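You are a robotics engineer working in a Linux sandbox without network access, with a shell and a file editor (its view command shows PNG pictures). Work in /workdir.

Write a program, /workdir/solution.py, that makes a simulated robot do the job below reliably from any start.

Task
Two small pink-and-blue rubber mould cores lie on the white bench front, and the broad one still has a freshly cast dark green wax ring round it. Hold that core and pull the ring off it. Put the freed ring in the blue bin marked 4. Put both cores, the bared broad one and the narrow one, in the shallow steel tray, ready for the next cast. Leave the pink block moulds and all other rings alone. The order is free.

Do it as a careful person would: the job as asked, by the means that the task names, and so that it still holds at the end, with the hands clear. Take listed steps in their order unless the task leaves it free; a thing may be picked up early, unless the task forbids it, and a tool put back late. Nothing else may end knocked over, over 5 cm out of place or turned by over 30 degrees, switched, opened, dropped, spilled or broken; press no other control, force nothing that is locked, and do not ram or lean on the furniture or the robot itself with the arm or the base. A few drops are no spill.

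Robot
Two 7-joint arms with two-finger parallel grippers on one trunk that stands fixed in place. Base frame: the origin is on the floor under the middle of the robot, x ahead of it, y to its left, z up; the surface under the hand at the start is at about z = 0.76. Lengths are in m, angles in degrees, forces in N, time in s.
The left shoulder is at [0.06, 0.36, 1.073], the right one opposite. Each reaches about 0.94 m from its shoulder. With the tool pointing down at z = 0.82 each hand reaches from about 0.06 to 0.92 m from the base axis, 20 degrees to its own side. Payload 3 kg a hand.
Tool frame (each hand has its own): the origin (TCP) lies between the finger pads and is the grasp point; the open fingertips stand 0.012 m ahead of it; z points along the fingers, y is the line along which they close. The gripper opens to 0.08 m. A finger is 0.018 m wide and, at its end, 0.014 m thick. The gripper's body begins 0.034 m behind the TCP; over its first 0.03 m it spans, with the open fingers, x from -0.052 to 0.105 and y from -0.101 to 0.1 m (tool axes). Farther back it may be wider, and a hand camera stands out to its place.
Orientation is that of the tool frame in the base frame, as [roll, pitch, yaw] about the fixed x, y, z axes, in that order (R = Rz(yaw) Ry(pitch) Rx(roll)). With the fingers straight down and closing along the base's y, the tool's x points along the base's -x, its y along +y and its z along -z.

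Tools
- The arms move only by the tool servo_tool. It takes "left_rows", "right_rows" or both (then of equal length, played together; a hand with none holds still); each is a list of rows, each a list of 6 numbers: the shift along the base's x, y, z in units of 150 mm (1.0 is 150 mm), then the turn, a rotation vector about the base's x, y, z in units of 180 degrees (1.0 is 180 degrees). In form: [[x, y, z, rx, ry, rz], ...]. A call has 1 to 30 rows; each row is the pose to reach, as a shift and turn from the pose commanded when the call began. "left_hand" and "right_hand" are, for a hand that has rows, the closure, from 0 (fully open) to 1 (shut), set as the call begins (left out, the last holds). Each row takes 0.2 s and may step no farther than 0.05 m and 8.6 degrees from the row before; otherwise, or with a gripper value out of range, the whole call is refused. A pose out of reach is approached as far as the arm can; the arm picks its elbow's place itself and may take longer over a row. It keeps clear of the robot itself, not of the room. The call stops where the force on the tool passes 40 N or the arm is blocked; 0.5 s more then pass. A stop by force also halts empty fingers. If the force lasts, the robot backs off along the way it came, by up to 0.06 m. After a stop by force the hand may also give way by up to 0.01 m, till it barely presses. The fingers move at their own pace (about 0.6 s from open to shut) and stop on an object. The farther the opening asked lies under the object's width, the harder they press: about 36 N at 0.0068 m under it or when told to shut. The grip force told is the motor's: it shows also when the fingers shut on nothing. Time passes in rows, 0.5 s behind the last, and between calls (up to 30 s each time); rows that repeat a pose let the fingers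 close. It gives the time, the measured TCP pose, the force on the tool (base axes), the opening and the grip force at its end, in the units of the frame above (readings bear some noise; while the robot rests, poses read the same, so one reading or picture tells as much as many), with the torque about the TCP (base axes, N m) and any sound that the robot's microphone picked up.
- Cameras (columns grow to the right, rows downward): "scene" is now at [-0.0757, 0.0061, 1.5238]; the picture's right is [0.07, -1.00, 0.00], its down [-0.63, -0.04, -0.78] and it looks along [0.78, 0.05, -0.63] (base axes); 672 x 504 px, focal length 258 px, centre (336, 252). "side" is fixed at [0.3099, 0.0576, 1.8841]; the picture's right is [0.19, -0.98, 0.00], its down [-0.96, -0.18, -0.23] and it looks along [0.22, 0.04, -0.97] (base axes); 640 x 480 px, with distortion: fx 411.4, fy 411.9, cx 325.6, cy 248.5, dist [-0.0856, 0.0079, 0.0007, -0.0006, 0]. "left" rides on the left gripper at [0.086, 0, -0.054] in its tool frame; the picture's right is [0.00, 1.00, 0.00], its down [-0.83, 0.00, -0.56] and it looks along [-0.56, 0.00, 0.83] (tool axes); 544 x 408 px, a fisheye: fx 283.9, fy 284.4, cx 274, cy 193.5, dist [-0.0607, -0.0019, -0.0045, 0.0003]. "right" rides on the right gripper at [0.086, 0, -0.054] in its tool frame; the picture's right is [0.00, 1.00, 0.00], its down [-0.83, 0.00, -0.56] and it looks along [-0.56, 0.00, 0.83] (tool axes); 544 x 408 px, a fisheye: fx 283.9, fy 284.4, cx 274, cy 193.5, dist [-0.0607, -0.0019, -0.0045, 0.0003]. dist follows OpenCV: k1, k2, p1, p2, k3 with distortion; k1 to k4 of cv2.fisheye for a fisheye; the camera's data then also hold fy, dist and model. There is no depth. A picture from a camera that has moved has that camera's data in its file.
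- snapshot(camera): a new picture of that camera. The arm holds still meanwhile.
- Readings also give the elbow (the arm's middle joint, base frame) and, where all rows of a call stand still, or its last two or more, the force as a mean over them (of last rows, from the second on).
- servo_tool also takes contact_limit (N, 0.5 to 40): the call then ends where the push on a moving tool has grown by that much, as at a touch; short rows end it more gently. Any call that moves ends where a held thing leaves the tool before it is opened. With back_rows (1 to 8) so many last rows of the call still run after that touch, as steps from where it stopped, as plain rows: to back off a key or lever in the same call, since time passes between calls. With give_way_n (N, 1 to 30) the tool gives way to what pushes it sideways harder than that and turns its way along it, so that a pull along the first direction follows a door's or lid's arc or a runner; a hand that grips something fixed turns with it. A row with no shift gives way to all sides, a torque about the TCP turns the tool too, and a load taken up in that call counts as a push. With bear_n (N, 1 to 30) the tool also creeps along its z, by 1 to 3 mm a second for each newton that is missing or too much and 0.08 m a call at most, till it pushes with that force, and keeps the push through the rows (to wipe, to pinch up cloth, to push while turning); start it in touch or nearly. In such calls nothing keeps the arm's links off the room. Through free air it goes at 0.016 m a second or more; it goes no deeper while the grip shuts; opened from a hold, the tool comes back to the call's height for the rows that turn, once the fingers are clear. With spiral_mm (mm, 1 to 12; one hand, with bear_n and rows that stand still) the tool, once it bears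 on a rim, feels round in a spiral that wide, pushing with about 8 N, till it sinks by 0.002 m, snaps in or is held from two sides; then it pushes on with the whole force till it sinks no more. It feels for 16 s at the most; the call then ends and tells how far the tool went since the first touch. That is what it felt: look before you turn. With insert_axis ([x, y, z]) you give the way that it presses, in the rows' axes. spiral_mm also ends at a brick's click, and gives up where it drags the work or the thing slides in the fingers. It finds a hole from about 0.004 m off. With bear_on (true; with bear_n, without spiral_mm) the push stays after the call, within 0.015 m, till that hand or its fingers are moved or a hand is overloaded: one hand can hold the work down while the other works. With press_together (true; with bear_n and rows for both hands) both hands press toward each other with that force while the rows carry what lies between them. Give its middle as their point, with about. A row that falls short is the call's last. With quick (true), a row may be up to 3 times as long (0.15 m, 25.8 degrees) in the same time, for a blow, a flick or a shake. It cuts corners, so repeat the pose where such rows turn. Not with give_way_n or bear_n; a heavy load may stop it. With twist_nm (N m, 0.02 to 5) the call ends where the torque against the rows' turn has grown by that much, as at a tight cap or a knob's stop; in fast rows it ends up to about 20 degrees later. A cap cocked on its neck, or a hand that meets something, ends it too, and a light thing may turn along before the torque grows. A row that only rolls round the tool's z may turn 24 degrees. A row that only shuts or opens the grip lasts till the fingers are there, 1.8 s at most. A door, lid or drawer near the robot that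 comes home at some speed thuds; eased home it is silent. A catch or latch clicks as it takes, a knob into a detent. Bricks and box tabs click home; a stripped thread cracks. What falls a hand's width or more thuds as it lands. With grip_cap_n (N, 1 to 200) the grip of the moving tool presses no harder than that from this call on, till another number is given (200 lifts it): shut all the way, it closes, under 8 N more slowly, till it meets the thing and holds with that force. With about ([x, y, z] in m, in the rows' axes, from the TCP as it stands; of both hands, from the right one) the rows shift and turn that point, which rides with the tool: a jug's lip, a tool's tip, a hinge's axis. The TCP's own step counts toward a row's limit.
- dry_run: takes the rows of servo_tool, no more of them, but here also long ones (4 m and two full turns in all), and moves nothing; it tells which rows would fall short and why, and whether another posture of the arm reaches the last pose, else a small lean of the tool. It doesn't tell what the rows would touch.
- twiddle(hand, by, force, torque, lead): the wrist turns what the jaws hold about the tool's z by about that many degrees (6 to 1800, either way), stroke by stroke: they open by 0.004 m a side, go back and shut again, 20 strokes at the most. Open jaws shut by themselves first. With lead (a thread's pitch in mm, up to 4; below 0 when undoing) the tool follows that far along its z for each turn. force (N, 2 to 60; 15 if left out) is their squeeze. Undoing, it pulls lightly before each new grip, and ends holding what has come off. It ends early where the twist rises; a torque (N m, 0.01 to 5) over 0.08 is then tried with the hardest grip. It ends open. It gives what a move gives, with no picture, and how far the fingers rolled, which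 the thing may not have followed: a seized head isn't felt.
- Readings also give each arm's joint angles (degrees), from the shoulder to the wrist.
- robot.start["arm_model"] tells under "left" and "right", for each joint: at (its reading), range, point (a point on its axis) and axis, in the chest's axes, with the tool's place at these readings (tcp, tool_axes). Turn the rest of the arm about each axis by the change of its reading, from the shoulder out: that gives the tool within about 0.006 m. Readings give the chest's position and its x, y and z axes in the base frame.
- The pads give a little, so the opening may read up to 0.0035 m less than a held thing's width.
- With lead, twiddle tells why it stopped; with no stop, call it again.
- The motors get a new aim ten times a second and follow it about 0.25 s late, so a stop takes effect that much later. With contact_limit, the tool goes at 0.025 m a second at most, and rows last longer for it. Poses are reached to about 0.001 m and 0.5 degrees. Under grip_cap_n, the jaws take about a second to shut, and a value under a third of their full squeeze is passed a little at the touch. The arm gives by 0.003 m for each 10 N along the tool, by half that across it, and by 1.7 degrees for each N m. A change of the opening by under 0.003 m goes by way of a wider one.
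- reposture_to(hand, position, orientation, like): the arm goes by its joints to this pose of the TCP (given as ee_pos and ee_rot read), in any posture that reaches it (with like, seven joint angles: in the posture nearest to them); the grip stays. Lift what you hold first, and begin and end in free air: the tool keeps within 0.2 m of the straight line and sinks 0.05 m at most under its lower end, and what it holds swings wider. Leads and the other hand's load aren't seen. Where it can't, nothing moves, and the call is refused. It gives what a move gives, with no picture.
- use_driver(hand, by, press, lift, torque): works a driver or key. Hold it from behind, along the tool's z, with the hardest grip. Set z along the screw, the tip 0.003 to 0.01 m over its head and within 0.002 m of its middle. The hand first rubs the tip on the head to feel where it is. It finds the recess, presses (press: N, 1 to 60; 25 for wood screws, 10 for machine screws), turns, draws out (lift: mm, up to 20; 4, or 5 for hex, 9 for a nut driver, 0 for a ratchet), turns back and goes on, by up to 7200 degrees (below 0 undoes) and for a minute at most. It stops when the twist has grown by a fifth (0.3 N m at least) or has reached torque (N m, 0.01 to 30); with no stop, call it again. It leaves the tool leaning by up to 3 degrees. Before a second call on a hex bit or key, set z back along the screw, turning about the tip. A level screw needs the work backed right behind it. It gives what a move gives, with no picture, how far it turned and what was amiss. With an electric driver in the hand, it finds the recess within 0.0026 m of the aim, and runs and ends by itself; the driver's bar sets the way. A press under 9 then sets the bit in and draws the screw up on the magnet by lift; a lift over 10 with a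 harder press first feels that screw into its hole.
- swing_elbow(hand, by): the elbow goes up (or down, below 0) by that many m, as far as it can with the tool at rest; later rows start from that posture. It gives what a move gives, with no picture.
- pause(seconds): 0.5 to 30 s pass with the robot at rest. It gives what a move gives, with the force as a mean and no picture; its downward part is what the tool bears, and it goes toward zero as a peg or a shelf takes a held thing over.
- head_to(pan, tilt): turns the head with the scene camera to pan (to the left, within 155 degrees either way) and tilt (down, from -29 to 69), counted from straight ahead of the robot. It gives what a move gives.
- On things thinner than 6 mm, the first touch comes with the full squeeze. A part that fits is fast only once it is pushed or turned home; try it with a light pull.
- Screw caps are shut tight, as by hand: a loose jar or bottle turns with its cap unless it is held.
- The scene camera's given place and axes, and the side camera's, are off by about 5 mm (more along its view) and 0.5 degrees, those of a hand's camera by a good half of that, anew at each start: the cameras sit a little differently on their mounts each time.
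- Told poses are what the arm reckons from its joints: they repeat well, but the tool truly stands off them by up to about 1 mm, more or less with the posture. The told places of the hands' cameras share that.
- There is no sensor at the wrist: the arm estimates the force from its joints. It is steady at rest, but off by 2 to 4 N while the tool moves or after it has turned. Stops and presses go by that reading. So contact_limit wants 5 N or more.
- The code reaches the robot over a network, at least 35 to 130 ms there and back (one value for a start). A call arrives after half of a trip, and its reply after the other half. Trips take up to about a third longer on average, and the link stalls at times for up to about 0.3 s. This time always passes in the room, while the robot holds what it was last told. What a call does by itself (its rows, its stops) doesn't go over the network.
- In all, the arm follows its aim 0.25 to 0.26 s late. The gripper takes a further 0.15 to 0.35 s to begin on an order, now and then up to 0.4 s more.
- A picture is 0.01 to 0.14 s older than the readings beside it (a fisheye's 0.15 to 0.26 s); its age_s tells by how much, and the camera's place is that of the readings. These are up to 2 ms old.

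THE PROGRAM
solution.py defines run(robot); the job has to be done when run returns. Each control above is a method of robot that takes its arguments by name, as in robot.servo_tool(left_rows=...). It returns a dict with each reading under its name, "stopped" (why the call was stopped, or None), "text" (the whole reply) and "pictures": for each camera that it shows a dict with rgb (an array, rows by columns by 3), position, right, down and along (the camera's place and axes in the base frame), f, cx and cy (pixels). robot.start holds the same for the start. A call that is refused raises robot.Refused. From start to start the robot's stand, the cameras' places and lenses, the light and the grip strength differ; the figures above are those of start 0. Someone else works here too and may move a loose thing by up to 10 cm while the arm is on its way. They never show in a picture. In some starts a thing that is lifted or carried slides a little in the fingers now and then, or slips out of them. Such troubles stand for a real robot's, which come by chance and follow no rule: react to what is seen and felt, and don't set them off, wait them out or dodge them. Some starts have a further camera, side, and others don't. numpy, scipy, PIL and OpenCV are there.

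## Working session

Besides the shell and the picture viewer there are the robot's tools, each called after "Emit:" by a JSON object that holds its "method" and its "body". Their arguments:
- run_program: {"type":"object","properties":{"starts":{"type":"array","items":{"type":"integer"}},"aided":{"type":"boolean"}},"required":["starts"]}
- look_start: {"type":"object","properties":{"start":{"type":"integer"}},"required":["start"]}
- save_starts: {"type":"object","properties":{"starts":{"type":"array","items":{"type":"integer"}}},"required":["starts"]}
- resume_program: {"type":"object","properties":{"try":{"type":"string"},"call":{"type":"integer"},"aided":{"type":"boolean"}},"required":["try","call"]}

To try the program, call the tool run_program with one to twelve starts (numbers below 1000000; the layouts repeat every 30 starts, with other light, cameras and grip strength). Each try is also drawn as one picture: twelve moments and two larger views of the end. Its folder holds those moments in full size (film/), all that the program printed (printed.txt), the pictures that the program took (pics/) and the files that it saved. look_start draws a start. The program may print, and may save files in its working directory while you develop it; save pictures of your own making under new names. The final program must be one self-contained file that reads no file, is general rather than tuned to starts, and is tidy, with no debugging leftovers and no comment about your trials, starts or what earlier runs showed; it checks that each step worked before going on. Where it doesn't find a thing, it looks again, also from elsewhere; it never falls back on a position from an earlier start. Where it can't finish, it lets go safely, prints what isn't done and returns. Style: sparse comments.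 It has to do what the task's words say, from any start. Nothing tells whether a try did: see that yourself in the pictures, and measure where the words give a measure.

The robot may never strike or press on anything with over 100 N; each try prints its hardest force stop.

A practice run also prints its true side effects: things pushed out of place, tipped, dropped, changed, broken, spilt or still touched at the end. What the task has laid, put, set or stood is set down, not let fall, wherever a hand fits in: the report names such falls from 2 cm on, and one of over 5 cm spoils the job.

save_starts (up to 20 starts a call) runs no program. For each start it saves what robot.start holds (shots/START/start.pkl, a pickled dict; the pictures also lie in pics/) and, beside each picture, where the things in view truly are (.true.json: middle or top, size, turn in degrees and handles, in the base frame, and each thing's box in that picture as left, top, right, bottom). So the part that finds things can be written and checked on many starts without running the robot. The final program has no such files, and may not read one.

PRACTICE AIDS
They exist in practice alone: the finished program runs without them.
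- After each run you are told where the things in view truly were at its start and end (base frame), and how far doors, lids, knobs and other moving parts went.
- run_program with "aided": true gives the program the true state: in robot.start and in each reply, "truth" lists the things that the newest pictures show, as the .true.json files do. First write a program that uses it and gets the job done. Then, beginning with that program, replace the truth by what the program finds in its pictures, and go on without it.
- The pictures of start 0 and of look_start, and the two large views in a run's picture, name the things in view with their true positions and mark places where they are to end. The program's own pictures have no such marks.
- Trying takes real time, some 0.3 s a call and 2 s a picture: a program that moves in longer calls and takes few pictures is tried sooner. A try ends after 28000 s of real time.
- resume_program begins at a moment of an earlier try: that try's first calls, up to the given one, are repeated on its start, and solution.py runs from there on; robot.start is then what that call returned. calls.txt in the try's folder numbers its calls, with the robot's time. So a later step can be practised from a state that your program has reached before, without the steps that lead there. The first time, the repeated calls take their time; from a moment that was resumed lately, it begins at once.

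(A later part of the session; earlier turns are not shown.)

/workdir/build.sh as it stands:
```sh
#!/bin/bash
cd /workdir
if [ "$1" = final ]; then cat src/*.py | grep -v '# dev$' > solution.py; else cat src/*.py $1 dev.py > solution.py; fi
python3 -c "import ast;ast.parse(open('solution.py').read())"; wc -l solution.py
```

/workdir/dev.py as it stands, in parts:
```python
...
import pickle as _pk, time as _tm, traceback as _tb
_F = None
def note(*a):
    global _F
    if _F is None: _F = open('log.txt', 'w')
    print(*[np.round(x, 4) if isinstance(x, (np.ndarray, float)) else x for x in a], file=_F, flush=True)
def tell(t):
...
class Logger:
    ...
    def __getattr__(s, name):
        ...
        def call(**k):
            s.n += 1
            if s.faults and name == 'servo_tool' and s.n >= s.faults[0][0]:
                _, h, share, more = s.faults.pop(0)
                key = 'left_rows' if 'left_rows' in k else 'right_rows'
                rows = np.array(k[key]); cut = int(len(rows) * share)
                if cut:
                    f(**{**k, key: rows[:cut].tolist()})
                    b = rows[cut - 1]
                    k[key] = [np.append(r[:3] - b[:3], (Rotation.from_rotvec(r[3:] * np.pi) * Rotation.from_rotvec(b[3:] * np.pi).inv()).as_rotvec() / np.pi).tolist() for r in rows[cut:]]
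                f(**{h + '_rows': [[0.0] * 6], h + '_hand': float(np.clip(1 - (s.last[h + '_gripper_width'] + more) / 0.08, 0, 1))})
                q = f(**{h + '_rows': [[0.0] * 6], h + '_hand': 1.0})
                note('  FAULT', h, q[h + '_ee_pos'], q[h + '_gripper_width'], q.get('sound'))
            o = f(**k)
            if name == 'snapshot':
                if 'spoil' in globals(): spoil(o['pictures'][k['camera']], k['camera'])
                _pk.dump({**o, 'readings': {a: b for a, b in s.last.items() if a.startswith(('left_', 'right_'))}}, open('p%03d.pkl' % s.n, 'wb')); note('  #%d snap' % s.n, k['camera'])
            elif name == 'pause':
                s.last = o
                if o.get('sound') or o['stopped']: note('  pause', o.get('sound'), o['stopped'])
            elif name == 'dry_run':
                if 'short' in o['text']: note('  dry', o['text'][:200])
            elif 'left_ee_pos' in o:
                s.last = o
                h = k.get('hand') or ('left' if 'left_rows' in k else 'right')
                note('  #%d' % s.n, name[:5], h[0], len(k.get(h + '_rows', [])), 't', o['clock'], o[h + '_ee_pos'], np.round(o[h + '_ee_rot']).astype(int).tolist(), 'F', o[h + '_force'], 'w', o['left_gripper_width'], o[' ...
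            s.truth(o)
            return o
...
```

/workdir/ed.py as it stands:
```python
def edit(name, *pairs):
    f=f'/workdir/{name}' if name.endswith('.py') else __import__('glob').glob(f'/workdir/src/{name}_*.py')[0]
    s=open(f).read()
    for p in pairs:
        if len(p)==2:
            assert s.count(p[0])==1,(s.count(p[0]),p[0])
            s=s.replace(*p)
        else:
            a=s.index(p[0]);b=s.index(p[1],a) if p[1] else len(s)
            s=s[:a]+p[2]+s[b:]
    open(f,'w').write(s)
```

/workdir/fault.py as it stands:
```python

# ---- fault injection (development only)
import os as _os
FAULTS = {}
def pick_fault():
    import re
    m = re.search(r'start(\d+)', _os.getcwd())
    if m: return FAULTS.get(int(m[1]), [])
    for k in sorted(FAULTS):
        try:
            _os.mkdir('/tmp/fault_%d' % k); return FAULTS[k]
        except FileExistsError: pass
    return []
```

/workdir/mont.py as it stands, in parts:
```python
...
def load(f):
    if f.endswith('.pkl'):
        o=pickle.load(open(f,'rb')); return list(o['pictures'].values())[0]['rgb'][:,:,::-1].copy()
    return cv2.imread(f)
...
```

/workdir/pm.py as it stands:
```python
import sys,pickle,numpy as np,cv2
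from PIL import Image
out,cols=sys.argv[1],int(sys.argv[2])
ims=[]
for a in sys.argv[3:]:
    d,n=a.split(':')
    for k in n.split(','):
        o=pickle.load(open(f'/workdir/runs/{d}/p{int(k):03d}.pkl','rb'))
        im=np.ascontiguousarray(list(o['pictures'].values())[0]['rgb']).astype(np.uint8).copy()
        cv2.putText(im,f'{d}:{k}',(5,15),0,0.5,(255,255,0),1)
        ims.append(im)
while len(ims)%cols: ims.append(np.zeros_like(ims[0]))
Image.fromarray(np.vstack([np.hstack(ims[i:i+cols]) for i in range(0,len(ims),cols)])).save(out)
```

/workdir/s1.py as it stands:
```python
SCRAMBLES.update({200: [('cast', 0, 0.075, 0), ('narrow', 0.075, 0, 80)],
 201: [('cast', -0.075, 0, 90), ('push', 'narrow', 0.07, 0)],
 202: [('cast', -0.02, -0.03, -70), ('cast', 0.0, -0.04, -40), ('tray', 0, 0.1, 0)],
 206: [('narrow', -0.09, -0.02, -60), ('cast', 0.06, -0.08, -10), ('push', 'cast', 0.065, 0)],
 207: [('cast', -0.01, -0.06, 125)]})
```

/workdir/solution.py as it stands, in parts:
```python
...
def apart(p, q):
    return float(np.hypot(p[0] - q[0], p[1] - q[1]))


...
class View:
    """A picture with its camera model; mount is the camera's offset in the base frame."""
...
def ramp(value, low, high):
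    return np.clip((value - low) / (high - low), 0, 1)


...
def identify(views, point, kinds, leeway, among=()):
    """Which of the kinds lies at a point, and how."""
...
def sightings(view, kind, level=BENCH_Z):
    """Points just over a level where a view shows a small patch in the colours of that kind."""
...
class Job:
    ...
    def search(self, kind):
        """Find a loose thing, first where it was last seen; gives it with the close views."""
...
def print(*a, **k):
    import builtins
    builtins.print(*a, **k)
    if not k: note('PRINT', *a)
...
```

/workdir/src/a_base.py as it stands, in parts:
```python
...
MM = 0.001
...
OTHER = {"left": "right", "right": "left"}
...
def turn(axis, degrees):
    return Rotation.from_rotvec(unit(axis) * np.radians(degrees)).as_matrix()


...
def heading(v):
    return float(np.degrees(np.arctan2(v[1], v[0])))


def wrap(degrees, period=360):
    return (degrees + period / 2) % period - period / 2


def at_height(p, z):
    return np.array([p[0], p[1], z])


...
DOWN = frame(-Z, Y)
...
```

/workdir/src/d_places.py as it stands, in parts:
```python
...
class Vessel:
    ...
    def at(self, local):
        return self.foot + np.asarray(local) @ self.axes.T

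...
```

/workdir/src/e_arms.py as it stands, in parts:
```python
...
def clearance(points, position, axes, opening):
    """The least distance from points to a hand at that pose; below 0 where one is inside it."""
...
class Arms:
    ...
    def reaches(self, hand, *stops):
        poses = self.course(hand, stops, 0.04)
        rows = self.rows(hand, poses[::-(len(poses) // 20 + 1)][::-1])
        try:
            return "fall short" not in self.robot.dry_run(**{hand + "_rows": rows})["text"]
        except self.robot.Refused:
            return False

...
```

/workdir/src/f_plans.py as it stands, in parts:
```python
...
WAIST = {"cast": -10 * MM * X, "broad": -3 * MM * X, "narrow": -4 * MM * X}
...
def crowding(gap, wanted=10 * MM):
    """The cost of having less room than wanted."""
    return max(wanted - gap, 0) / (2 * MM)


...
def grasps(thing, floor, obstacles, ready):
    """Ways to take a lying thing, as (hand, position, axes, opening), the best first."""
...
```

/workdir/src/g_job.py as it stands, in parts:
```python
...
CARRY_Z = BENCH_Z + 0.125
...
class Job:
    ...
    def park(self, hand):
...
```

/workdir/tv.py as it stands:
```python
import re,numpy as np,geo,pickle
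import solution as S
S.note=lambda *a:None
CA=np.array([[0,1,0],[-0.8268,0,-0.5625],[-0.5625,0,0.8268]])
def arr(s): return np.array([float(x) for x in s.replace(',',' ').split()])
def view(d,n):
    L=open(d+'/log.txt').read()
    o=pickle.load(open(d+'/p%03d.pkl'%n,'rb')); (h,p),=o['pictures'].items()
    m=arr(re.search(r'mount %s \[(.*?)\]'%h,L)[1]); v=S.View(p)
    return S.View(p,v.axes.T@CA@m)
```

```bash
cd /workdir && grep -A900 SCRAMBLED runs/016_start206/log.txt | grep -A900 -m1 "#224 " | grep -E "grasps|inspect|held|STEP|servo . 1 |dry|TOUCH" | sed -E 's/ F \[[^]]*\]//; s/ q \[[^]]*\]//; s/ bot=[0-9.-]*//g' | cut -c1-170 | sed -n '5,26p'
```

```text
  #237 servo l 1 t 334.8 [0.4467, 0.2406, 0.7763] [180, 0, 180] w 0.0263 0.042 
STEP cast fetch cast
inspect 2 [0.4512 0.2398 0.7732] cast m=0.91 [0.454  0.2395 0.7723] ypr=[ -1. -18.  -5.]
grasps [(4.5, 'right', 0.033), (5.8, 'right', 0.033), (5.8, 'right', 0.033), (6.9, 'left', 0.033)] 0.0052
  dry right hand would fall short: row 8, 9, 10, 11, 12 (row 8: the arm would meet the other arm; short by 0.08 m and 0.0 degrees; no clear posture reaches the last pose 
  dry right hand would fall short: row 8, 9, 10, 11, 12 (row 8: the arm would meet the other arm; short by 0.025 m and 0.0 degrees; no clear posture reaches the last pose
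  dry right hand would fall short: row 7, 8, 9, 10, 11, 12 (row 7: the arm would meet the other arm; short by 0.011 m and 0.0 degrees; no clear posture reaches the last p
  #260 servo l 1 t 358.3 [0.4454, 0.2395, 0.7769] [180, 0, 179] w 0.0174 0.042 
held left cast m=0.91 [0.4557 0.2395 0.8023] ypr=[ -0. -19.  -3.] | in hand cast m=0.91 [-0.0101 -0.      0.0042] ypr=[179.  20. 177.] [0.91]
STEP cast pull_ring left
held left cast m=0.93 [0.4494 0.2459 0.8186] ypr=[  1. -18.  -3.] | in hand cast m=0.93 [-0.0104 -0.      0.0044] ypr=[179.  18. 177.] [0.93]
  #273 servo l 1 t 375.1 [0.4389, 0.2461, 0.7754] [-180, 0, -180] w 0.0266 0.042 
STEP cast fetch cast
inspect 2 [0.4439 0.2453 0.7736] cast m=0.90 [0.4467 0.245  0.7725] ypr=[ -1. -18.  -5.]
grasps [(1.7, 'right', 0.033), (2.9, 'right', 0.033), (2.9, 'right', 0.033), (4.0, 'left', 0.033)] 0.0104
  dry right hand would fall short: row 7, 8, 9, 10, 11, 12 (row 7: the arm would meet the other arm; short by 0.01 m and 0.0 degrees; no clear posture reaches the last po
  dry right hand would fall short: row 8, 9, 10, 11, 12 (row 8: the arm would meet the other arm; short by 0.033 m and 1.0 degrees; no clear posture reaches the last pose
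  dry right hand would fall short: row 7, 8, 9, 10, 11, 12 (row 7: the arm would meet the other arm; short by 0.021 m and 0.0 degrees; no clear posture reaches the last p
  #296 servo l 1 t 398.8 [0.4379, 0.2452, 0.7767] [-180, 0, 179] w 0.0174 0.042 
held left cast m=0.93 [0.4478 0.2448 0.802 ] ypr=[ -1. -17.  -6.] | in hand cast m=0.93 [-0.01   -0.      0.0043] ypr=[-180.   17.  175.] [0.93]
STEP cast pull_ring left
held left cast m=0.93 [0.4567 0.2405 0.8181] ypr=[ -0. -16.  -5.] | in hand cast m=0.93 [-0.0102 -0.      0.0045] ypr=[-180.   16.  175.] [0.93]
```

```bash
cd /workdir && python3 - <<'E'
from ed import edit
edit('g',('''    def travel(self, hand, position, axes, **options):
        """Go to a pose by way of the carrying height. The other hand parks, unless it waits with the bared core."""
        other = self.held[OTHER[hand]]
        if other is None or other.kind != "broad":
            self.park(OTHER[hand])
        self.active = hand
''','''    def make_way_for(self, hand):
        """Park the other hand, unless it waits with the bared core."""
        other = self.held[OTHER[hand]]
        if other is None or other.kind != "broad":
            self.park(OTHER[hand])
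        self.active = hand

    def travel(self, hand, position, axes, **options):
        """Go to a pose by way of the carrying height."""
        self.make_way_for(hand)
'''),
('''            if self.arms.reaches(hand, (at_height(position, CARRY_Z), axes), (position, axes)):''','''            self.make_way_for(hand)
            if self.arms.reaches(hand, (at_height(position, CARRY_Z), axes), (position, axes)):'''),
('grasps(thing, floor, obstacles, self.active):','grasps(thing, floor, obstacles, self.active)[:16]:'))
edit('f',('cost += 4 * (thing.kind == "cast" and not','cost += 8 * (thing.kind == "cast" and not'),
('''        cost += 4 * (1 - abs(core.axes[1, 1])) * (core.kind == "cast")
''','''        if core.kind == "cast":
            regrip = at_height(core.at(WAIST["cast"]), position[2]), turn(Z, wrap(heading(core.axes[:, 0]), 180)) @ DOWN
            cost += 6 * (1 - abs(core.axes[1, 1])) + 2 * crowding(clearance(obstacles, *regrip, 33 * MM), 14 * MM)
'''))
E
f() { sed -E 's/ q \[[^]]*\]//; s/ bot=[0-9.-]*//g' | cut -c1-170; }
grep AUG runs/016_start20[01]/log.txt; grep -B4 "PRINT Setback: a core" runs/016_start200/log.txt | f;  grep -B7 -A8 "PRINT Setback: the broad" runs/016_start200/log.txt | f; grep -A400 SCRAMBLED runs/016_start201/log.txt | grep -E "glance|inspect|snap|PRINT" | grep -B1 -E "glance|inspect|PRINT" | f | head -24
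```

```text
runs/016_start200/log.txt:AUG left [1.1328 1.2272 1.2272] 0.01 0
runs/016_start200/log.txt:AUG right [1.2272 1.18   1.18  ] 0.01 4
runs/016_start201/log.txt:AUG left [0.96 1.04 1.  ] 0.01 0
runs/016_start201/log.txt:AUG right [1.2272 1.2272 1.18  ] 0.9 4
  #145 servo r 4 t 233.7 [0.4965, 0.1702, 0.8999] [-180, 0, 180] F [0.2, -0.5, -0.8] w 0.0799 0.0799 
  #147 snap right
tray [ 0.4874  0.1683 -0.2948] 0.8209
in tray narrow m=0.57 [0.4907 0.1472 0.7714] ypr=[ 17. -88.  63.]
PRINT Setback: a core does not show in the tray.
tray [ 0.4899  0.1702 -0.127 ] 0.8194
  #217 servo r 4 t 341.4 [0.4895, 0.1461, 0.823] [-180, 0, -180] F [0.4, -0.9, -2.0] w 0.0799 0.0172 
      T broad mould core [0.499, 0.146, 0.813] -64.0 89 [0.807, 0.82]
  #219 snap right
held right broad m=0.88 [0.4994 0.1453 0.8143] ypr=[-1. -1. -2.] | in hand broad m=0.88 [-0.0099 -0.0008  0.0088] ypr=[-179.    1.  178.] [0.88]
  #220 servo r 14 t 346.3 [0.4909, 0.1464, 0.7901] [-180, 0, -180] F [-0.3, -0.2, 1.2] w 0.0799 0.0172 stopped in row 14 (right hand): TOUCH
      T broad mould core [0.501, 0.146, 0.781] -65.0 89 [0.774, 0.787]
PRINT Setback: the broad core met something on the way down.
STEP broad tray_core right
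  #221 servo r 5 t 347.9 [0.5, 0.1698, 0.8995] [-180, 0, -180] F [-0.9, 1.1, 0.7] w 0.0799 0.0172 
      T broad mould core [0.51, 0.17, 0.89] -66.0 89 [0.884, 0.897]
  #223 snap right
tray [ 0.4872  0.1682 -0.1898] 0.8264
  #225 servo r 9 t 353.4 [0.4877, 0.1931, 0.8233] [180, 0, -136] F [-0.9, 0.8, 1.4] w 0.0799 0.0172 
      T broad mould core [0.495, 0.199, 0.814] -22.0 89 [0.807, 0.82]
  #227 snap right
  #98 snap right
glance narrow m=0.74 [ 0.5093 -0.0058  0.766 ] ypr=[ 4. -0. 89.]
--
  #104 snap right
inspect 2 [ 0.509  -0.0056  0.7615]
glance cast m=0.90 [0.3602 0.0132 0.7655] ypr=[110. -17.   1.]
  #107 snap right
glance cast m=0.89 [0.36   0.0134 0.7657] ypr=[110. -17.   1.]
--
  #113 snap right
inspect 2 [0.3621 0.0131 0.7635] cast m=0.91 [0.3598 0.0118 0.7692] ypr=[110. -18.   2.]
--
  #134 snap right
glance narrow m=0.01 [0.2523 0.2    0.7686] ypr=[-134.  -87.  -75.]
--
  #147 snap left
PRINT Setback: the narrow core was not found.
  #150 snap left
glance narrow m=0.99 [ 0.5116 -0.0058  0.7671] ypr=[1. 0. 0.]
--
  #156 snap left
inspect 2 [ 0.5096 -0.0056  0.7659] narrow m=0.99 [ 0.5133 -0.0056  0.7661] ypr=[ 0. -3. -1.]
--
  #186 snap left
```

```bash
cd /workdir && python3 pm.py v/a.png 2 016_start200:147,215 016_start201:101,104
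```

```text
(no output)
```

View /workdir/v/a.png

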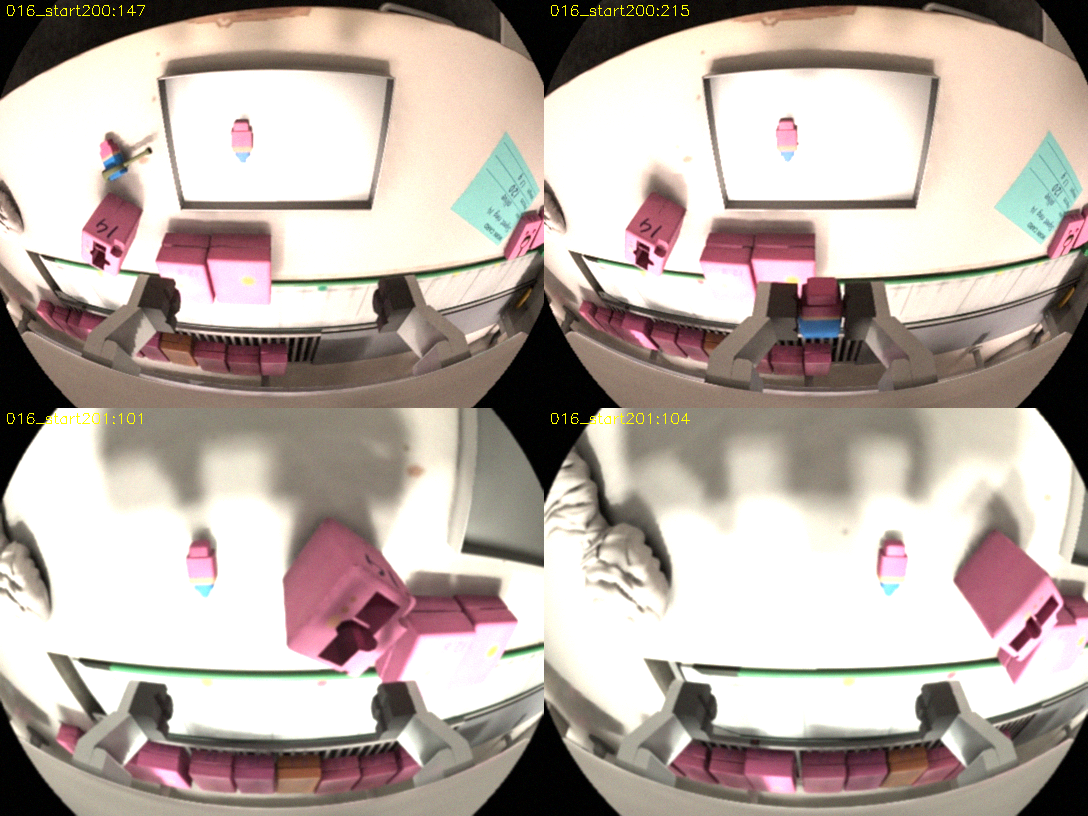

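```bash
cd /workdir && ./build.sh && cp solution.py sol_old.py && python3 - <<'E'
from ed import edit
edit('a',('''        r, g, b = np.moveaxis(self.balanced, 2, 0)
        pink''','''        lost_in_glare = ramp(self.smooth, 235, 252) * np.maximum(self.smooth - self.smooth[..., 1:2] - 15, 0)
        r, g, b = np.moveaxis(self.balanced + lost_in_glare, 2, 0)
        pink'''))
E
./build.sh; cat > t3.py <<'E'
# identify lying cores in logged pictures, with extra degradation; old against new
import glob,re,sys,pickle,numpy as np,cv2
import solution as S, sol_old as O
from tv import CA,arr
S.note=O.note=lambda *a:None
g=np.random.default_rng(0); res=[]
for d in sorted(glob.glob('runs/013_start*')+glob.glob('runs/010_start*')):
    L=open(d+'/log.txt').read()
    for m in re.finditer(r'#(\d+) snap (\w+)\n(?:tray.*\n)?(?:inspect 2 \[.*?\]|in tray) (\w+) m=\S+ \[(.*?)\]',L):
        p=pickle.load(open(d+'/p%03d.pkl'%int(m[1]),'rb'))['pictures'][m[2]]
        mt=S.View(p).axes.T@CA@arr(re.search(r'mount %s \[(.*?)\]'%m[2],L)[1]); pos=arr(m[4])
        for gain in (float(sys.argv[1]),):
            q={**p,'rgb':np.clip(p['rgb']*gain*(1+g.choice([-0.04,0,0.04],3)*(gain!=1)),0,255)}
            row=[]
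            for M in (O,S):
                v=M.View(q,mt); s=[x for x in M.sightings(v,'broad',pos[2]-0.006) if M.apart(x,pos)<0.02]
                t=M.identify([v],s[0],M.CORES,M.LYING) if s else None
                row.append((t.match if t.kind==m[3] else -t.match) if t else 0)
            res.append(row)
            if min(row)<0.8: print(d[5:],m[1],m[3],gain,np.round(row,2))
print(len(res),np.mean(res,0))
E
(python3 t3.py 1 > /tmp/a1 &  python3 t3.py 1.25 > /tmp/a2; wait); tail -12 /tmp/a1; tail -22 /tmp/a2
```

```text
1402 solution.py
1403 solution.py
77 [0.97871633 0.98128815]
010_start17 103 broad 1.25 [-0.73  0.86]
010_start19 103 broad 1.25 [-0.65  0.83]
010_start20 112 narrow 1.25 [0.7  0.93]
010_start21 103 broad 1.25 [-0.7   0.97]
010_start22 103 broad 1.25 [-0.7   0.87]
013_start24 61 narrow 1.25 [-0.78 -0.93]
013_start25 61 narrow 1.25 [-0.78  0.94]
013_start26 35 narrow 1.25 [0.44 0.9 ]
013_start26 138 narrow 1.25 [-0.53 -0.9 ]
013_start26 173 narrow 1.25 [0.27 0.91]
013_start27 41 narrow 1.25 [0.48 0.48]
013_start27 67 narrow 1.25 [0.31 0.87]
013_start27 144 narrow 1.25 [ 0.   -0.85]
013_start28 67 narrow 1.25 [-0.72  0.93]
013_start28 144 narrow 1.25 [-0.9   0.96]
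013_start29 144 narrow 1.25 [0.79 0.96]
013_start734201 61 narrow 1.25 [-0.85 -0.94]
013_start734201 138 narrow 1.25 [-0.73 -0.94]
77 [0.66441469 0.83878994]
```

```bash
cd /workdir && (python3 t3.py 0.65 > /tmp/a1 &  python3 t3.py 1.12 > /tmp/a2; wait); tail -5 /tmp/a1; tail -8 /tmp/a2; grep -E "STEP|servo . 1 " runs/013_start24/log.txt | cut -c1-40 | tr '\n' '|'
```

```text
77 [0.97753503 0.97753503]
013_start27 41 narrow 1.12 [0.66 0.97]
013_start27 144 narrow 1.12 [0.78 0.96]
77 [0.96001246 0.97959784]
STEP narrow fetch narrow|  #44 servo r 1 t 63.1 [0.5085, -0.0759,|STEP narrow tray_core right|  #57 servo r 1 t 80.5 [0.427, 0.1948, 0|STEP cast fetch cast|  #79 servo r 1 t 108.2 [0.4397, 0.0039,|STEP cast pull_ring right|  #102 servo l 1 t 133.3 [0.4786, -0.005|STEP ring bin_ring left|  #117 servo l 1 t 161.9 [0.751, -0.0208|STEP broad tray_core right|  #134 servo r 1 t 190.0 [0.4299, 0.2428|
```

```bash
cd /workdir && python3 - <<'E'
from ed import edit
edit('dev.py',("    global _F\n","    global _F\n    if a[0] == 'STEP': _STEP[:] = [a[1] + ' ' + a[2], 0]\n"),("_F = None\n","_F = None; _STEP = ['', 0]\n"),
("if s.faults and name == 'servo_tool' and s.n >= s.faults[0][0]:","_STEP[1] += name == 'servo_tool'\n            if s.faults and name == 'servo_tool' and tuple(_STEP) == s.faults[0][0]:"))
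E
cat > f1.py <<'E'
FAULTS.update({210: [(('ring bin_ring', 1), 'left', 0.7, 0.008)], 211: [(('ring bin_ring', 2), 'left', 0, 0.008)], 212: [(('ring bin_ring', 3), 'left', 0.5, 0.008)],
 213: [(('narrow tray_core', 1), 'right', 0.6, 0.008), (('broad tray_core', 2), 'right', 0.5, 0.01)], 214: [(('narrow tray_core', 1), 'right', 0.75, 0.008), (('cast pull_ring', 3), 'right', 0.5, 0.014)]})
E
./build.sh "scr.py s1.py fault.py f1.py"
```

```text
1456 solution.py
```

Emit:
{"method": "run_program", "body": {"starts": [206,210,211,212,213,214], "aided": true}}

```text
start 206: the program ran to its end; ended at 352 s after 248 calls; force stops 0; side effects: none; picture: runs/017_start206/film.png
truly, at the start (base frame, m): broad mould core middle [0.448, 0.008, 0.769], turned 22.0 degrees; freshly cast wax ring middle [0.452, 0.024, 0.772], turned 22.0 degrees; parts bin marked four top [0.83, -0.008, 0.864], turned -100.0 degrees; steel ring tray top [0.44, 0.22, 0.763], turned -90.0 degrees; narrow mould core middle [0.512, -0.074, 0.766], turned -79.0 degrees; emergency stop middle [0.655, -0.437, 1.057], slid to 0.0 (shut 0.0, open 0.007); back key middle [0.736, -0.347, 0.989], slid to -0.0 (shut 0.0, open 0.002); stop key middle [0.756, -0.325, 0.989], slid to -0.0 (shut 0.0, open 0.002); fan key middle [0.717, -0.368, 0.989], slid to -0.0 (shut 0.0, open 0.002); start key middle [0.776, -0.303, 0.989], slid to -0.0 (shut 0.0, open 0.002); heat key middle [0.697, -0.39, 0.989], slid to -0.0 (shut 0.0, open 0.002); wax ring middle [0.823, 0.278, 0.896], turned -16.0 degrees; time plus key middle [0.732, -0.343, 0.963], slid to -0.0 (shut 0.0, open 0.002); temp minus key middle [0.752, -0.321, 0.963], slid to -0.0 (shut 0.0, open 0.002); wax ring middle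 [0.828, 0.272, 0.89], turned -160.0 degrees; wax ring middle [0.822, 0.296, 0.896], turned 173.0 degrees
truly, at the end (base frame, m): broad mould core middle [0.429, 0.244, 0.769], turned 2.0 degrees; freshly cast wax ring middle [0.756, -0.006, 0.868], turned -174.0 degrees; parts bin marked four top [0.83, -0.008, 0.864], turned -100.0 degrees; steel ring tray top [0.439, 0.22, 0.763], turned -90.0 degrees; narrow mould core middle [0.44, 0.198, 0.769], turned -90.0 degrees; emergency stop middle [0.655, -0.437, 1.057], slid to 0.0 (shut 0.0, open 0.007); power switch middle [0.645, -0.428, 0.964], turned to 90.0 degrees (shut 0.0, open 90.0); sample case lid middle [0.424, 0.655, 0.789], turned to -0.0 degrees (shut 0.0, open 105.0); work card middle [0.495, 0.486, 0.76], its own corners [[0.484, 0.576, 0.76], [0.414, 0.445, 0.761], [0.507, 0.396, 0.76], [0.576, 0.527, 0.76]], 100% lying open; sample case middle [0.425, 0.655, 0.773], turned -90.0 degrees; heat key middle [0.697, -0.39, 0.989], slid to -0.0 (shut 0.0, open 0.002); zero key middle [0.693, -0.387, 0.963], slid to -0.0 (shut 0.0, open 0.002); wax ring middle [0.569, 0.576, 0.776], turned -87.0 degrees; ring mould middle [0.557, 0.575, 0.77], turned -87.0 degrees; fan key middle [0.717, -0.368, 0.989], slid to -0.0 (shut 0.0, open 0.002); time minus key middle [0.712, -0.365, 0.963], slid to -0.0 (shut 0.0, open 0.002)
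truly, parts that move: emergency stop slides from 0 (shut) to 7 (open) mm: 0 at the start, 0 to 0 on the way, 0 at the end; back key slides from 0 (shut) to 2 (open) mm: -0 at the start, -0 to -0 on the way, -0 at the end; stop key slides from 0 (shut) to 2 (open) mm: -0 at the start, -0 to -0 on the way, -0 at the end; fan key slides from 0 (shut) to 2 (open) mm: -0 at the start, -0 to -0 on the way, -0 at the end; start key slides from 0 (shut) to 2 (open) mm: -0 at the start, -0 to -0 on the way, -0 at the end; heat key slides from 0 (shut) to 2 (open) mm: -0 at the start, -0 to -0 on the way, -0 at the end; time plus key slides from 0 (shut) to 2 (open) mm: -0 at the start, -0 to -0 on the way, -0 at the end; temp minus key slides from 0 (shut) to 2 (open) mm: -0 at the start, -0 to -0 on the way, -0 at the end
Done.

start 210: the program ran to its end; ended at 197 s after 147 calls; force stops 2, the hardest at 50 N; side effects: ring work was dropped, not set down; freshly cast wax ring was let fall 16 cm into its place; picture: runs/017_start210/film.png
truly, at the start (base frame, m): broad mould core middle [0.398, 0.008, 0.769], turned 22.0 degrees; freshly cast wax ring middle [0.402, 0.024, 0.772], turned 22.0 degrees; parts bin marked four top [0.78, -0.008, 0.864], turned -100.0 degrees; steel ring tray top [0.39, 0.22, 0.763], turned -90.0 degrees; narrow mould core middle [0.462, -0.074, 0.766], turned -79.0 degrees; wax ring middle [0.773, 0.278, 0.896], turned -16.0 degrees; emergency stop middle [0.605, -0.437, 1.057], slid to 0.0 (shut 0.0, open 0.007); wax ring middle [0.772, 0.296, 0.896], turned 173.0 degrees; wax ring middle [0.778, 0.272, 0.89], turned -160.0 degrees; wax ring middle [0.746, 0.315, 0.885], turned -114.0 degrees; wax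 ring middle [0.765, 0.285, 0.881], turned -137.0 degrees; wax ring middle [0.767, 0.275, 0.883], turned 163.0 degrees; wax ring middle [0.769, 0.307, 0.88], turned 97.0 degrees; stop key middle [0.706, -0.325, 0.989], slid to -0.0 (shut 0.0, open 0.002); start key middle [0.726, -0.303, 0.989], slid to -0.0 (shut 0.0, open 0.002); back key middle [0.686, -0.347, 0.989], slid to -0.0 (shut 0.0, open 0.002)
truly, at the end (base frame, m): broad mould core middle [0.4, 0.243, 0.769], turned -180.0 degrees; freshly cast wax ring middle [0.662, 0.029, 0.767], turned 141.0 degrees; parts bin marked four top [0.811, 0.021, 0.864], turned -101.0 degrees; steel ring tray top [0.39, 0.22, 0.763], turned -90.0 degrees; narrow mould core middle [0.393, 0.195, 0.769], turned -90.0 degrees; emergency stop middle [0.605, -0.437, 1.057], slid to 0.0 (shut 0.0, open 0.007); power switch middle [0.595, -0.428, 0.964], turned to 90.0 degrees (shut 0.0, open 90.0); heat key middle [0.647, -0.39, 0.989], slid to -0.0 (shut 0.0, open 0.002); zero key middle [0.643, -0.387, 0.963], slid to -0.0 (shut 0.0, open 0.002); work card middle [0.445, 0.486, 0.76], its own corners [[0.434, 0.576, 0.76], [0.364, 0.445, 0.761], [0.457, 0.396, 0.76], [0.526, 0.527, 0.76]], 100% lying open; sample case lid middle [0.374, 0.655, 0.789], turned to -0.0 degrees (shut 0.0, open 105.0); fan key middle [0.667, -0.368, 0.989], slid to -0.0 (shut 0.0, open 0.002); time minus key middle [0.662, -0.365, 0.963], slid to -0.0 (shut 0.0, open 0.002); sample case middle [0.375, 0.655, 0.773], turned -90.0 degrees; wax ring middle [0.519, 0.576, 0.776], turned -87.0 degrees; ring mould middle [0.507, 0.575, 0.77], turned -87.0 degrees
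truly, parts that move: emergency stop slides from 0 (shut) to 7 (open) mm: 0 at the start, 0 to 0 on the way, 0 at the end; stop key slides from 0 (shut) to 2 (open) mm: -0 at the start, -0 to -0 on the way, -0 at the end; start key slides from 0 (shut) to 2 (open) mm: -0 at the start, -0 to -0 on the way, -0 at the end; back key slides from 0 (shut) to 2 (open) mm: -0 at the start, -0 to -0 on the way, -0 at the end; sample case lid turns from 0 (shut) to 105 (open) degrees: -0 at the start, -0 to -0 on the way, -0 at the end; fan key slides from 0 (shut) to 2 (open) mm: -0 at the start, -0 to -0 on the way, -0 at the end; heat key slides from 0 (shut) to 2 (open) mm: -0 at the start, -0 to -0 on the way, -0 at the end; power switch turns from 0 (shut) to 90 (open) degrees: 90 at the start, 90 to 90 on the way, 90 at the end
Setback: the wax ring slipped out of the left hand.
Setback: the right arm stopped: stopped in row 9 (right hand): the force on the tool passed its limit at 40 N (the readings are from after the stop); the commanded pose is now the measured one.
Setback: the right arm stopped: stopped in row 3 (right hand): the force on the tool passed its limit at 50 N (the readings are from after the stop); the commanded pose is now the measured one.
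Done.

start 211: the program ran to its end; ended at 344 s after 237 calls; force stops 0; side effects: ring work was dropped, not set down; freshly cast wax ring was let fall 16 cm into its place; picture: runs/017_start211/film.png
truly, at the start (base frame, m): broad mould core middle [0.448, -0.092, 0.769], turned 22.0 degrees; freshly cast wax ring middle [0.452, -0.076, 0.772], turned 22.0 degrees; parts bin marked four top [0.83, -0.109, 0.864], turned -100.0 degrees; steel ring tray top [0.44, 0.12, 0.763], turned -90.0 degrees; narrow mould core middle [0.512, -0.174, 0.766], turned -79.0 degrees; emergency stop middle [0.655, -0.537, 1.057], slid to 0.0 (shut 0.0, open 0.007); fan key middle [0.716, -0.469, 0.989], slid to -0.0 (shut 0.0, open 0.002); back key middle [0.736, -0.447, 0.989], slid to -0.0 (shut 0.0, open 0.002); heat key middle [0.697, -0.491, 0.989], slid to -0.0 (shut 0.0, open 0.002); stop key middle [0.756, -0.425, 0.989], slid to -0.0 (shut 0.0, open 0.002); mould top middle [0.567, 0.088, 0.786], turned -91.0 degrees; start key middle [0.776, -0.403, 0.989], slid to -0.0 (shut 0.0, open 0.002); wax ring middle [0.796, 0.215, 0.885], turned -114.0 degrees; time minus key middle [0.712, -0.465, 0.963], slid to -0.0 (shut 0.0, open 0.002); time plus key middle [0.732, -0.443, 0.963], slid to -0.0 (shut 0.0, open 0.002); mould top middle [0.565, 0.035, 0.789], turned -91.0 degrees
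truly, at the end (base frame, m): broad mould core middle [0.438, 0.147, 0.769], turned 180.0 degrees; freshly cast wax ring middle [0.615, -0.06, 0.764], turned -83.0 degrees; parts bin marked four top [0.83, -0.109, 0.864], turned -100.0 degrees; steel ring tray top [0.44, 0.12, 0.763], turned -90.0 degrees; narrow mould core middle [0.443, 0.094, 0.769], turned -90.0 degrees; emergency stop middle [0.655, -0.537, 1.057], slid to 0.0 (shut 0.0, open 0.007); sample case lid middle [0.424, 0.555, 0.789], turned to -0.0 degrees (shut 0.0, open 105.0); power switch middle [0.645, -0.528, 0.964], turned to 90.0 degrees (shut 0.0, open 90.0); sample case middle [0.425, 0.555, 0.773], turned -90.0 degrees; heat key middle [0.697, -0.491, 0.989], slid to -0.0 (shut 0.0, open 0.002); zero key middle [0.692, -0.487, 0.963], slid to -0.0 (shut 0.0, open 0.002); work card middle [0.495, 0.386, 0.76], its own corners [[0.484, 0.476, 0.76], [0.414, 0.345, 0.761], [0.507, 0.296, 0.76], [0.577, 0.426, 0.76]], 100% lying open; talc pouch middle [0.474, -0.296, 0.778]; wax ring middle [0.569, 0.475, 0.776], turned -87.0 degrees; ring mould middle [0.558, 0.475, 0.77], turned -87.0 degrees; mould top middle [0.545, 0.533, 0.769], turned -79.0 degrees
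truly, parts that move: emergency stop slides from 0 (shut) to 7 (open) mm: 0 at the start, 0 to 0 on the way, 0 at the end; fan key slides from 0 (shut) to 2 (open) mm: -0 at the start, -0 to -0 on the way, -0 at the end; back key slides from 0 (shut) to 2 (open) mm: -0 at the start, -0 to -0 on the way, -0 at the end; heat key slides from 0 (shut) to 2 (open) mm: -0 at the start, -0 to -0 on the way, -0 at the end; stop key slides from 0 (shut) to 2 (open) mm: -0 at the start, -0 to -0 on the way, -0 at the end; start key slides from 0 (shut) to 2 (open) mm: -0 at the start, -0 to -0 on the way, -0 at the end; time minus key slides from 0 (shut) to 2 (open) mm: -0 at the start, -0 to -0 on the way, -0 at the end; time plus key slides from 0 (shut) to 2 (open) mm: -0 at the start, -0 to -0 on the way, -0 at the end
Setback: the ring does not show in the bin.
Setback: the left arm fell short.
Setback: the wax ring was not found.
Setback: the wax ring was not found.
Not done: the ring is not in bin 4.

start 212: the program ran to its end; ended at 269 s after 186 calls; force stops 0; side effects: none; picture: runs/017_start212/film.png
truly, at the start (base frame, m): broad mould core middle [0.498, -0.042, 0.769], turned 22.0 degrees; freshly cast wax ring middle [0.502, -0.026, 0.772], turned 22.0 degrees; parts bin marked four top [0.88, -0.058, 0.864], turned -100.0 degrees; steel ring tray top [0.49, 0.17, 0.763], turned -90.0 degrees; narrow mould core middle [0.562, -0.124, 0.766], turned -79.0 degrees; emergency stop middle [0.705, -0.487, 1.057], slid to 0.0 (shut 0.0, open 0.007); heat key middle [0.747, -0.44, 0.989], slid to -0.0 (shut 0.0, open 0.002); fan key middle [0.767, -0.418, 0.989], slid to -0.0 (shut 0.0, open 0.002); power switch middle [0.695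, -0.478, 0.964], turned to 90.0 degrees (shut 0.0, open 90.0); back key middle [0.786, -0.397, 0.989], slid to -0.0 (shut 0.0, open 0.002); zero key middle [0.743, -0.437, 0.963], slid to -0.0 (shut 0.0, open 0.002); time minus key middle [0.762, -0.415, 0.963], slid to -0.0 (shut 0.0, open 0.002); stop key middle [0.806, -0.375, 0.989], slid to -0.0 (shut 0.0, open 0.002); time plus key middle [0.782, -0.393, 0.963], slid to -0.0 (shut 0.0, open 0.002); start key middle [0.826, -0.353, 0.989], slid to -0.0 (shut 0.0, open 0.002); temp minus key middle [0.802, -0.371, 0.963], slid to -0.0 (shut 0.0, open 0.002)
truly, at the end (base frame, m): broad mould core middle [0.499, 0.193, 0.769], turned -179.0 degrees; freshly cast wax ring middle [0.831, -0.055, 0.875], turned 81.0 degrees; parts bin marked four top [0.88, -0.058, 0.864], turned -100.0 degrees; steel ring tray top [0.49, 0.171, 0.763], turned -90.0 degrees; narrow mould core middle [0.491, 0.144, 0.769], turned -91.0 degrees; sample case lid middle [0.474, 0.605, 0.789], turned to -0.0 degrees (shut 0.0, open 105.0); emergency stop middle [0.705, -0.487, 1.057], slid to 0.0 (shut 0.0, open 0.007); sample case middle [0.475, 0.605, 0.773], turned -90.0 degrees; power switch middle [0.695, -0.478, 0.964], turned to 90.0 degrees (shut 0.0, open 90.0); work card middle [0.545, 0.436, 0.76], its own corners [[0.534, 0.526, 0.76], [0.464, 0.395, 0.761], [0.557, 0.346, 0.76], [0.626, 0.477, 0.76]], 100% lying open; wax ring middle [0.619, 0.526, 0.776], turned -87.0 degrees; ring mould middle [0.607, 0.525, 0.77], turned -87.0 degrees; heat key middle [0.747, -0.44, 0.989], slid to -0.0 (shut 0.0, open 0.002); zero key middle [0.743, -0.437, 0.963], slid to -0.0 (shut 0.0, open 0.002); mould top middle [0.595, 0.583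, 0.769], turned -79.0 degrees; talc pouch middle [0.524, -0.246, 0.778]
truly, parts that move: emergency stop slides from 0 (shut) to 7 (open) mm: 0 at the start, 0 to 0 on the way, 0 at the end; heat key slides from 0 (shut) to 2 (open) mm: -0 at the start, -0 to -0 on the way, -0 at the end; fan key slides from 0 (shut) to 2 (open) mm: -0 at the start, -0 to -0 on the way, -0 at the end; power switch turns from 0 (shut) to 90 (open) degrees: 90 at the start, 90 to 90 on the way, 90 at the end; back key slides from 0 (shut) to 2 (open) mm: -0 at the start, -0 to -0 on the way, -0 at the end; zero key slides from 0 (shut) to 2 (open) mm: -0 at the start, -0 to -0 on the way, -0 at the end; time minus key slides from 0 (shut) to 2 (open) mm: -0 at the start, -0 to -0 on the way, -0 at the end; stop key slides from 0 (shut) to 2 (open) mm: -0 at the start, -0 to -0 on the way, -0 at the end
Setback: the ring does not show in the bin.
Done.

start 213: the program ran to its end; ended at 296 s after 199 calls; force stops 0; side effects: none; picture: runs/017_start213/film.png
truly, at the start (base frame, m): broad mould core middle [0.448, 0.008, 0.769], turned 22.0 degrees; freshly cast wax ring middle [0.452, 0.024, 0.772], turned 22.0 degrees; parts bin marked four top [0.83, -0.008, 0.864], turned -100.0 degrees; steel ring tray top [0.44, 0.22, 0.763], turned -90.0 degrees; narrow mould core middle [0.512, -0.074, 0.766], turned -79.0 degrees; emergency stop middle [0.655, -0.437, 1.057], slid to 0.0 (shut 0.0, open 0.007); back key middle [0.736, -0.347, 0.989], slid to -0.0 (shut 0.0, open 0.002); fan key middle [0.717, -0.368, 0.989], slid to -0.0 (shut 0.0, open 0.002); stop key middle [0.756, -0.325, 0.989], slid to -0.0 (shut 0.0, open 0.002); heat key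 middle [0.697, -0.39, 0.989], slid to -0.0 (shut 0.0, open 0.002); start key middle [0.776, -0.303, 0.989], slid to -0.0 (shut 0.0, open 0.002); time plus key middle [0.732, -0.343, 0.963], slid to -0.0 (shut 0.0, open 0.002); time minus key middle [0.712, -0.365, 0.963], slid to -0.0 (shut 0.0, open 0.002); temp minus key middle [0.752, -0.321, 0.963], slid to -0.0 (shut 0.0, open 0.002); zero key middle [0.693, -0.387, 0.963], slid to -0.0 (shut 0.0, open 0.002); temp plus key middle [0.771, -0.299, 0.963], slid to -0.0 (shut 0.0, open 0.002)
truly, at the end (base frame, m): broad mould core middle [0.422, 0.248, 0.769], turned 91.0 degrees; freshly cast wax ring middle [0.759, -0.005, 0.868], turned -172.0 degrees; parts bin marked four top [0.83, -0.008, 0.864], turned -100.0 degrees; steel ring tray top [0.44, 0.224, 0.763], turned -89.0 degrees; narrow mould core middle [0.441, 0.197, 0.77], turned -2.0 degrees; emergency stop middle [0.655, -0.437, 1.057], slid to 0.0 (shut 0.0, open 0.007); power switch middle [0.645, -0.428, 0.964], turned to 90.0 degrees (shut 0.0, open 90.0); sample case lid middle [0.424, 0.655, 0.789], turned to -0.0 degrees (shut 0.0, open 105.0); work card middle [0.495, 0.486, 0.76], its own corners [[0.484, 0.576, 0.76], [0.414, 0.445, 0.761], [0.507, 0.396, 0.76], [0.576, 0.527, 0.76]], 100% lying open; sample case middle [0.425, 0.655, 0.773], turned -90.0 degrees; heat key middle [0.697, -0.39, 0.989], slid to -0.0 (shut 0.0, open 0.002); zero key middle [0.693, -0.387, 0.963], slid to -0.0 (shut 0.0, open 0.002); wax ring middle [0.569, 0.576, 0.776], turned -87.0 degrees; ring mould middle [0.557, 0.575, 0.77], turned -87.0 degrees; fan key middle [0.717, -0.368, 0.989], slid to -0.0 (shut 0.0, open 0.002); time minus key middle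 [0.712, -0.365, 0.963], slid to -0.0 (shut 0.0, open 0.002)
truly, parts that move: emergency stop slides from 0 (shut) to 7 (open) mm: 0 at the start, 0 to 0 on the way, 0 at the end; back key slides from 0 (shut) to 2 (open) mm: -0 at the start, -0 to -0 on the way, -0 at the end; fan key slides from 0 (shut) to 2 (open) mm: -0 at the start, -0 to -0 on the way, -0 at the end; stop key slides from 0 (shut) to 2 (open) mm: -0 at the start, -0 to -0 on the way, -0 at the end; heat key slides from 0 (shut) to 2 (open) mm: -0 at the start, -0 to -0 on the way, -0 at the end; start key slides from 0 (shut) to 2 (open) mm: -0 at the start, -0 to -0 on the way, -0 at the end; time plus key slides from 0 (shut) to 2 (open) mm: -0 at the start, -0 to -0 on the way, -0 at the end; time minus key slides from 0 (shut) to 2 (open) mm: -0 at the start, -0 to -0 on the way, -0 at the end
Setback: the narrow core slipped out of the right hand.
Setback: the broad core slipped out of the right hand.
Done.

start 214: the program ran to its end; ended at 317 s after 209 calls; force stops 0; side effects: core was dropped, not set down; narrow mould core was let fall 9 cm into its place; picture: runs/017_start214/film.png
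truly, at the start (base frame, m): broad mould core middle [0.448, -0.042, 0.769], turned 22.0 degrees; freshly cast wax ring middle [0.452, -0.026, 0.772], turned 22.0 degrees; parts bin marked four top [0.83, -0.058, 0.864], turned -100.0 degrees; steel ring tray top [0.44, 0.17, 0.763], turned -90.0 degrees; narrow mould core middle [0.512, -0.124, 0.766], turned -79.0 degrees; emergency stop middle [0.655, -0.487, 1.057], slid to 0.0 (shut 0.0, open 0.007); heat key middle [0.697, -0.44, 0.989], slid to -0.0 (shut 0.0, open 0.002); fan key middle [0.717, -0.418, 0.989], slid to -0.0 (shut 0.0, open 0.002); back key middle [0.736, -0.397, 0.989], slid to -0.0 (shut 0.0, open 0.002); stop key middle [0.756, -0.375, 0.989], slid to -0.0 (shut 0.0, open 0.002); power switch middle [0.645, -0.478, 0.964], turned to 90.0 degrees (shut 0.0, open 90.0); zero key middle [0.693, -0.437, 0.963], slid to -0.0 (shut 0.0, open 0.002); time minus key middle [0.712, -0.415, 0.963], slid to -0.0 (shut 0.0, open 0.002); start key middle [0.776, -0.353, 0.989], slid to -0.0 (shut 0.0, open 0.002); time plus key middle [0.732, -0.393, 0.963], slid to -0.0 (shut 0.0, open 0.002); temp minus key middle [0.752, -0.371, 0.963], slid to -0.0 (shut 0.0, open 0.002)
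truly, at the end (base frame, m): broad mould core middle [0.428, 0.195, 0.769], turned -180.0 degrees; freshly cast wax ring middle [0.761, -0.054, 0.868], turned 3.0 degrees; parts bin marked four top [0.83, -0.058, 0.864], turned -100.0 degrees; steel ring tray top [0.44, 0.17, 0.763], turned -90.0 degrees; narrow mould core middle [0.443, 0.148, 0.769], turned -91.0 degrees; emergency stop middle [0.655, -0.487, 1.057], slid to 0.0 (shut 0.0, open 0.007); power switch middle [0.645, -0.478, 0.964], turned to 90.0 degrees (shut 0.0, open 90.0); sample case lid middle [0.424, 0.605, 0.789], turned to -0.0 degrees (shut 0.0, open 105.0); sample case middle [0.425, 0.605, 0.773], turned -90.0 degrees; work card middle [0.495, 0.436, 0.76], its own corners [[0.484, 0.526, 0.76], [0.414, 0.395, 0.761], [0.507, 0.346, 0.76], [0.576, 0.477, 0.76]], 100% lying open; heat key middle [0.697, -0.44, 0.989], slid to -0.0 (shut 0.0, open 0.002); zero key middle [0.693, -0.437, 0.963], slid to -0.0 (shut 0.0, open 0.002); wax ring middle [0.569, 0.526, 0.776], turned -87.0 degrees; ring mould middle [0.557, 0.525, 0.77], turned -87.0 degrees; fan key middle [0.717, -0.418, 0.989], slid to -0.0 (shut 0.0, open 0.002); mould top middle [0.545, 0.583, 0.769], turned -79.0 degrees
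truly, parts that move: emergency stop slides from 0 (shut) to 7 (open) mm: 0 at the start, 0 to 0 on the way, 0 at the end; heat key slides from 0 (shut) to 2 (open) mm: -0 at the start, -0 to -0 on the way, -0 at the end; fan key slides from 0 (shut) to 2 (open) mm: -0 at the start, -0 to -0 on the way, -0 at the end; back key slides from 0 (shut) to 2 (open) mm: -0 at the start, -0 to -0 on the way, -0 at the end; stop key slides from 0 (shut) to 2 (open) mm: -0 at the start, -0 to -0 on the way, -0 at the end; power switch turns from 0 (shut) to 90 (open) degrees: 90 at the start, 90 to 90 on the way, 90 at the end; zero key slides from 0 (shut) to 2 (open) mm: -0 at the start, -0 to -0 on the way, -0 at the end; time minus key slides from 0 (shut) to 2 (open) mm: -0 at the start, -0 to -0 on the way, -0 at the end
Setback: the narrow core slipped out of the right hand.
Setback: the core with the ring slipped out of the right hand.
Done.
```

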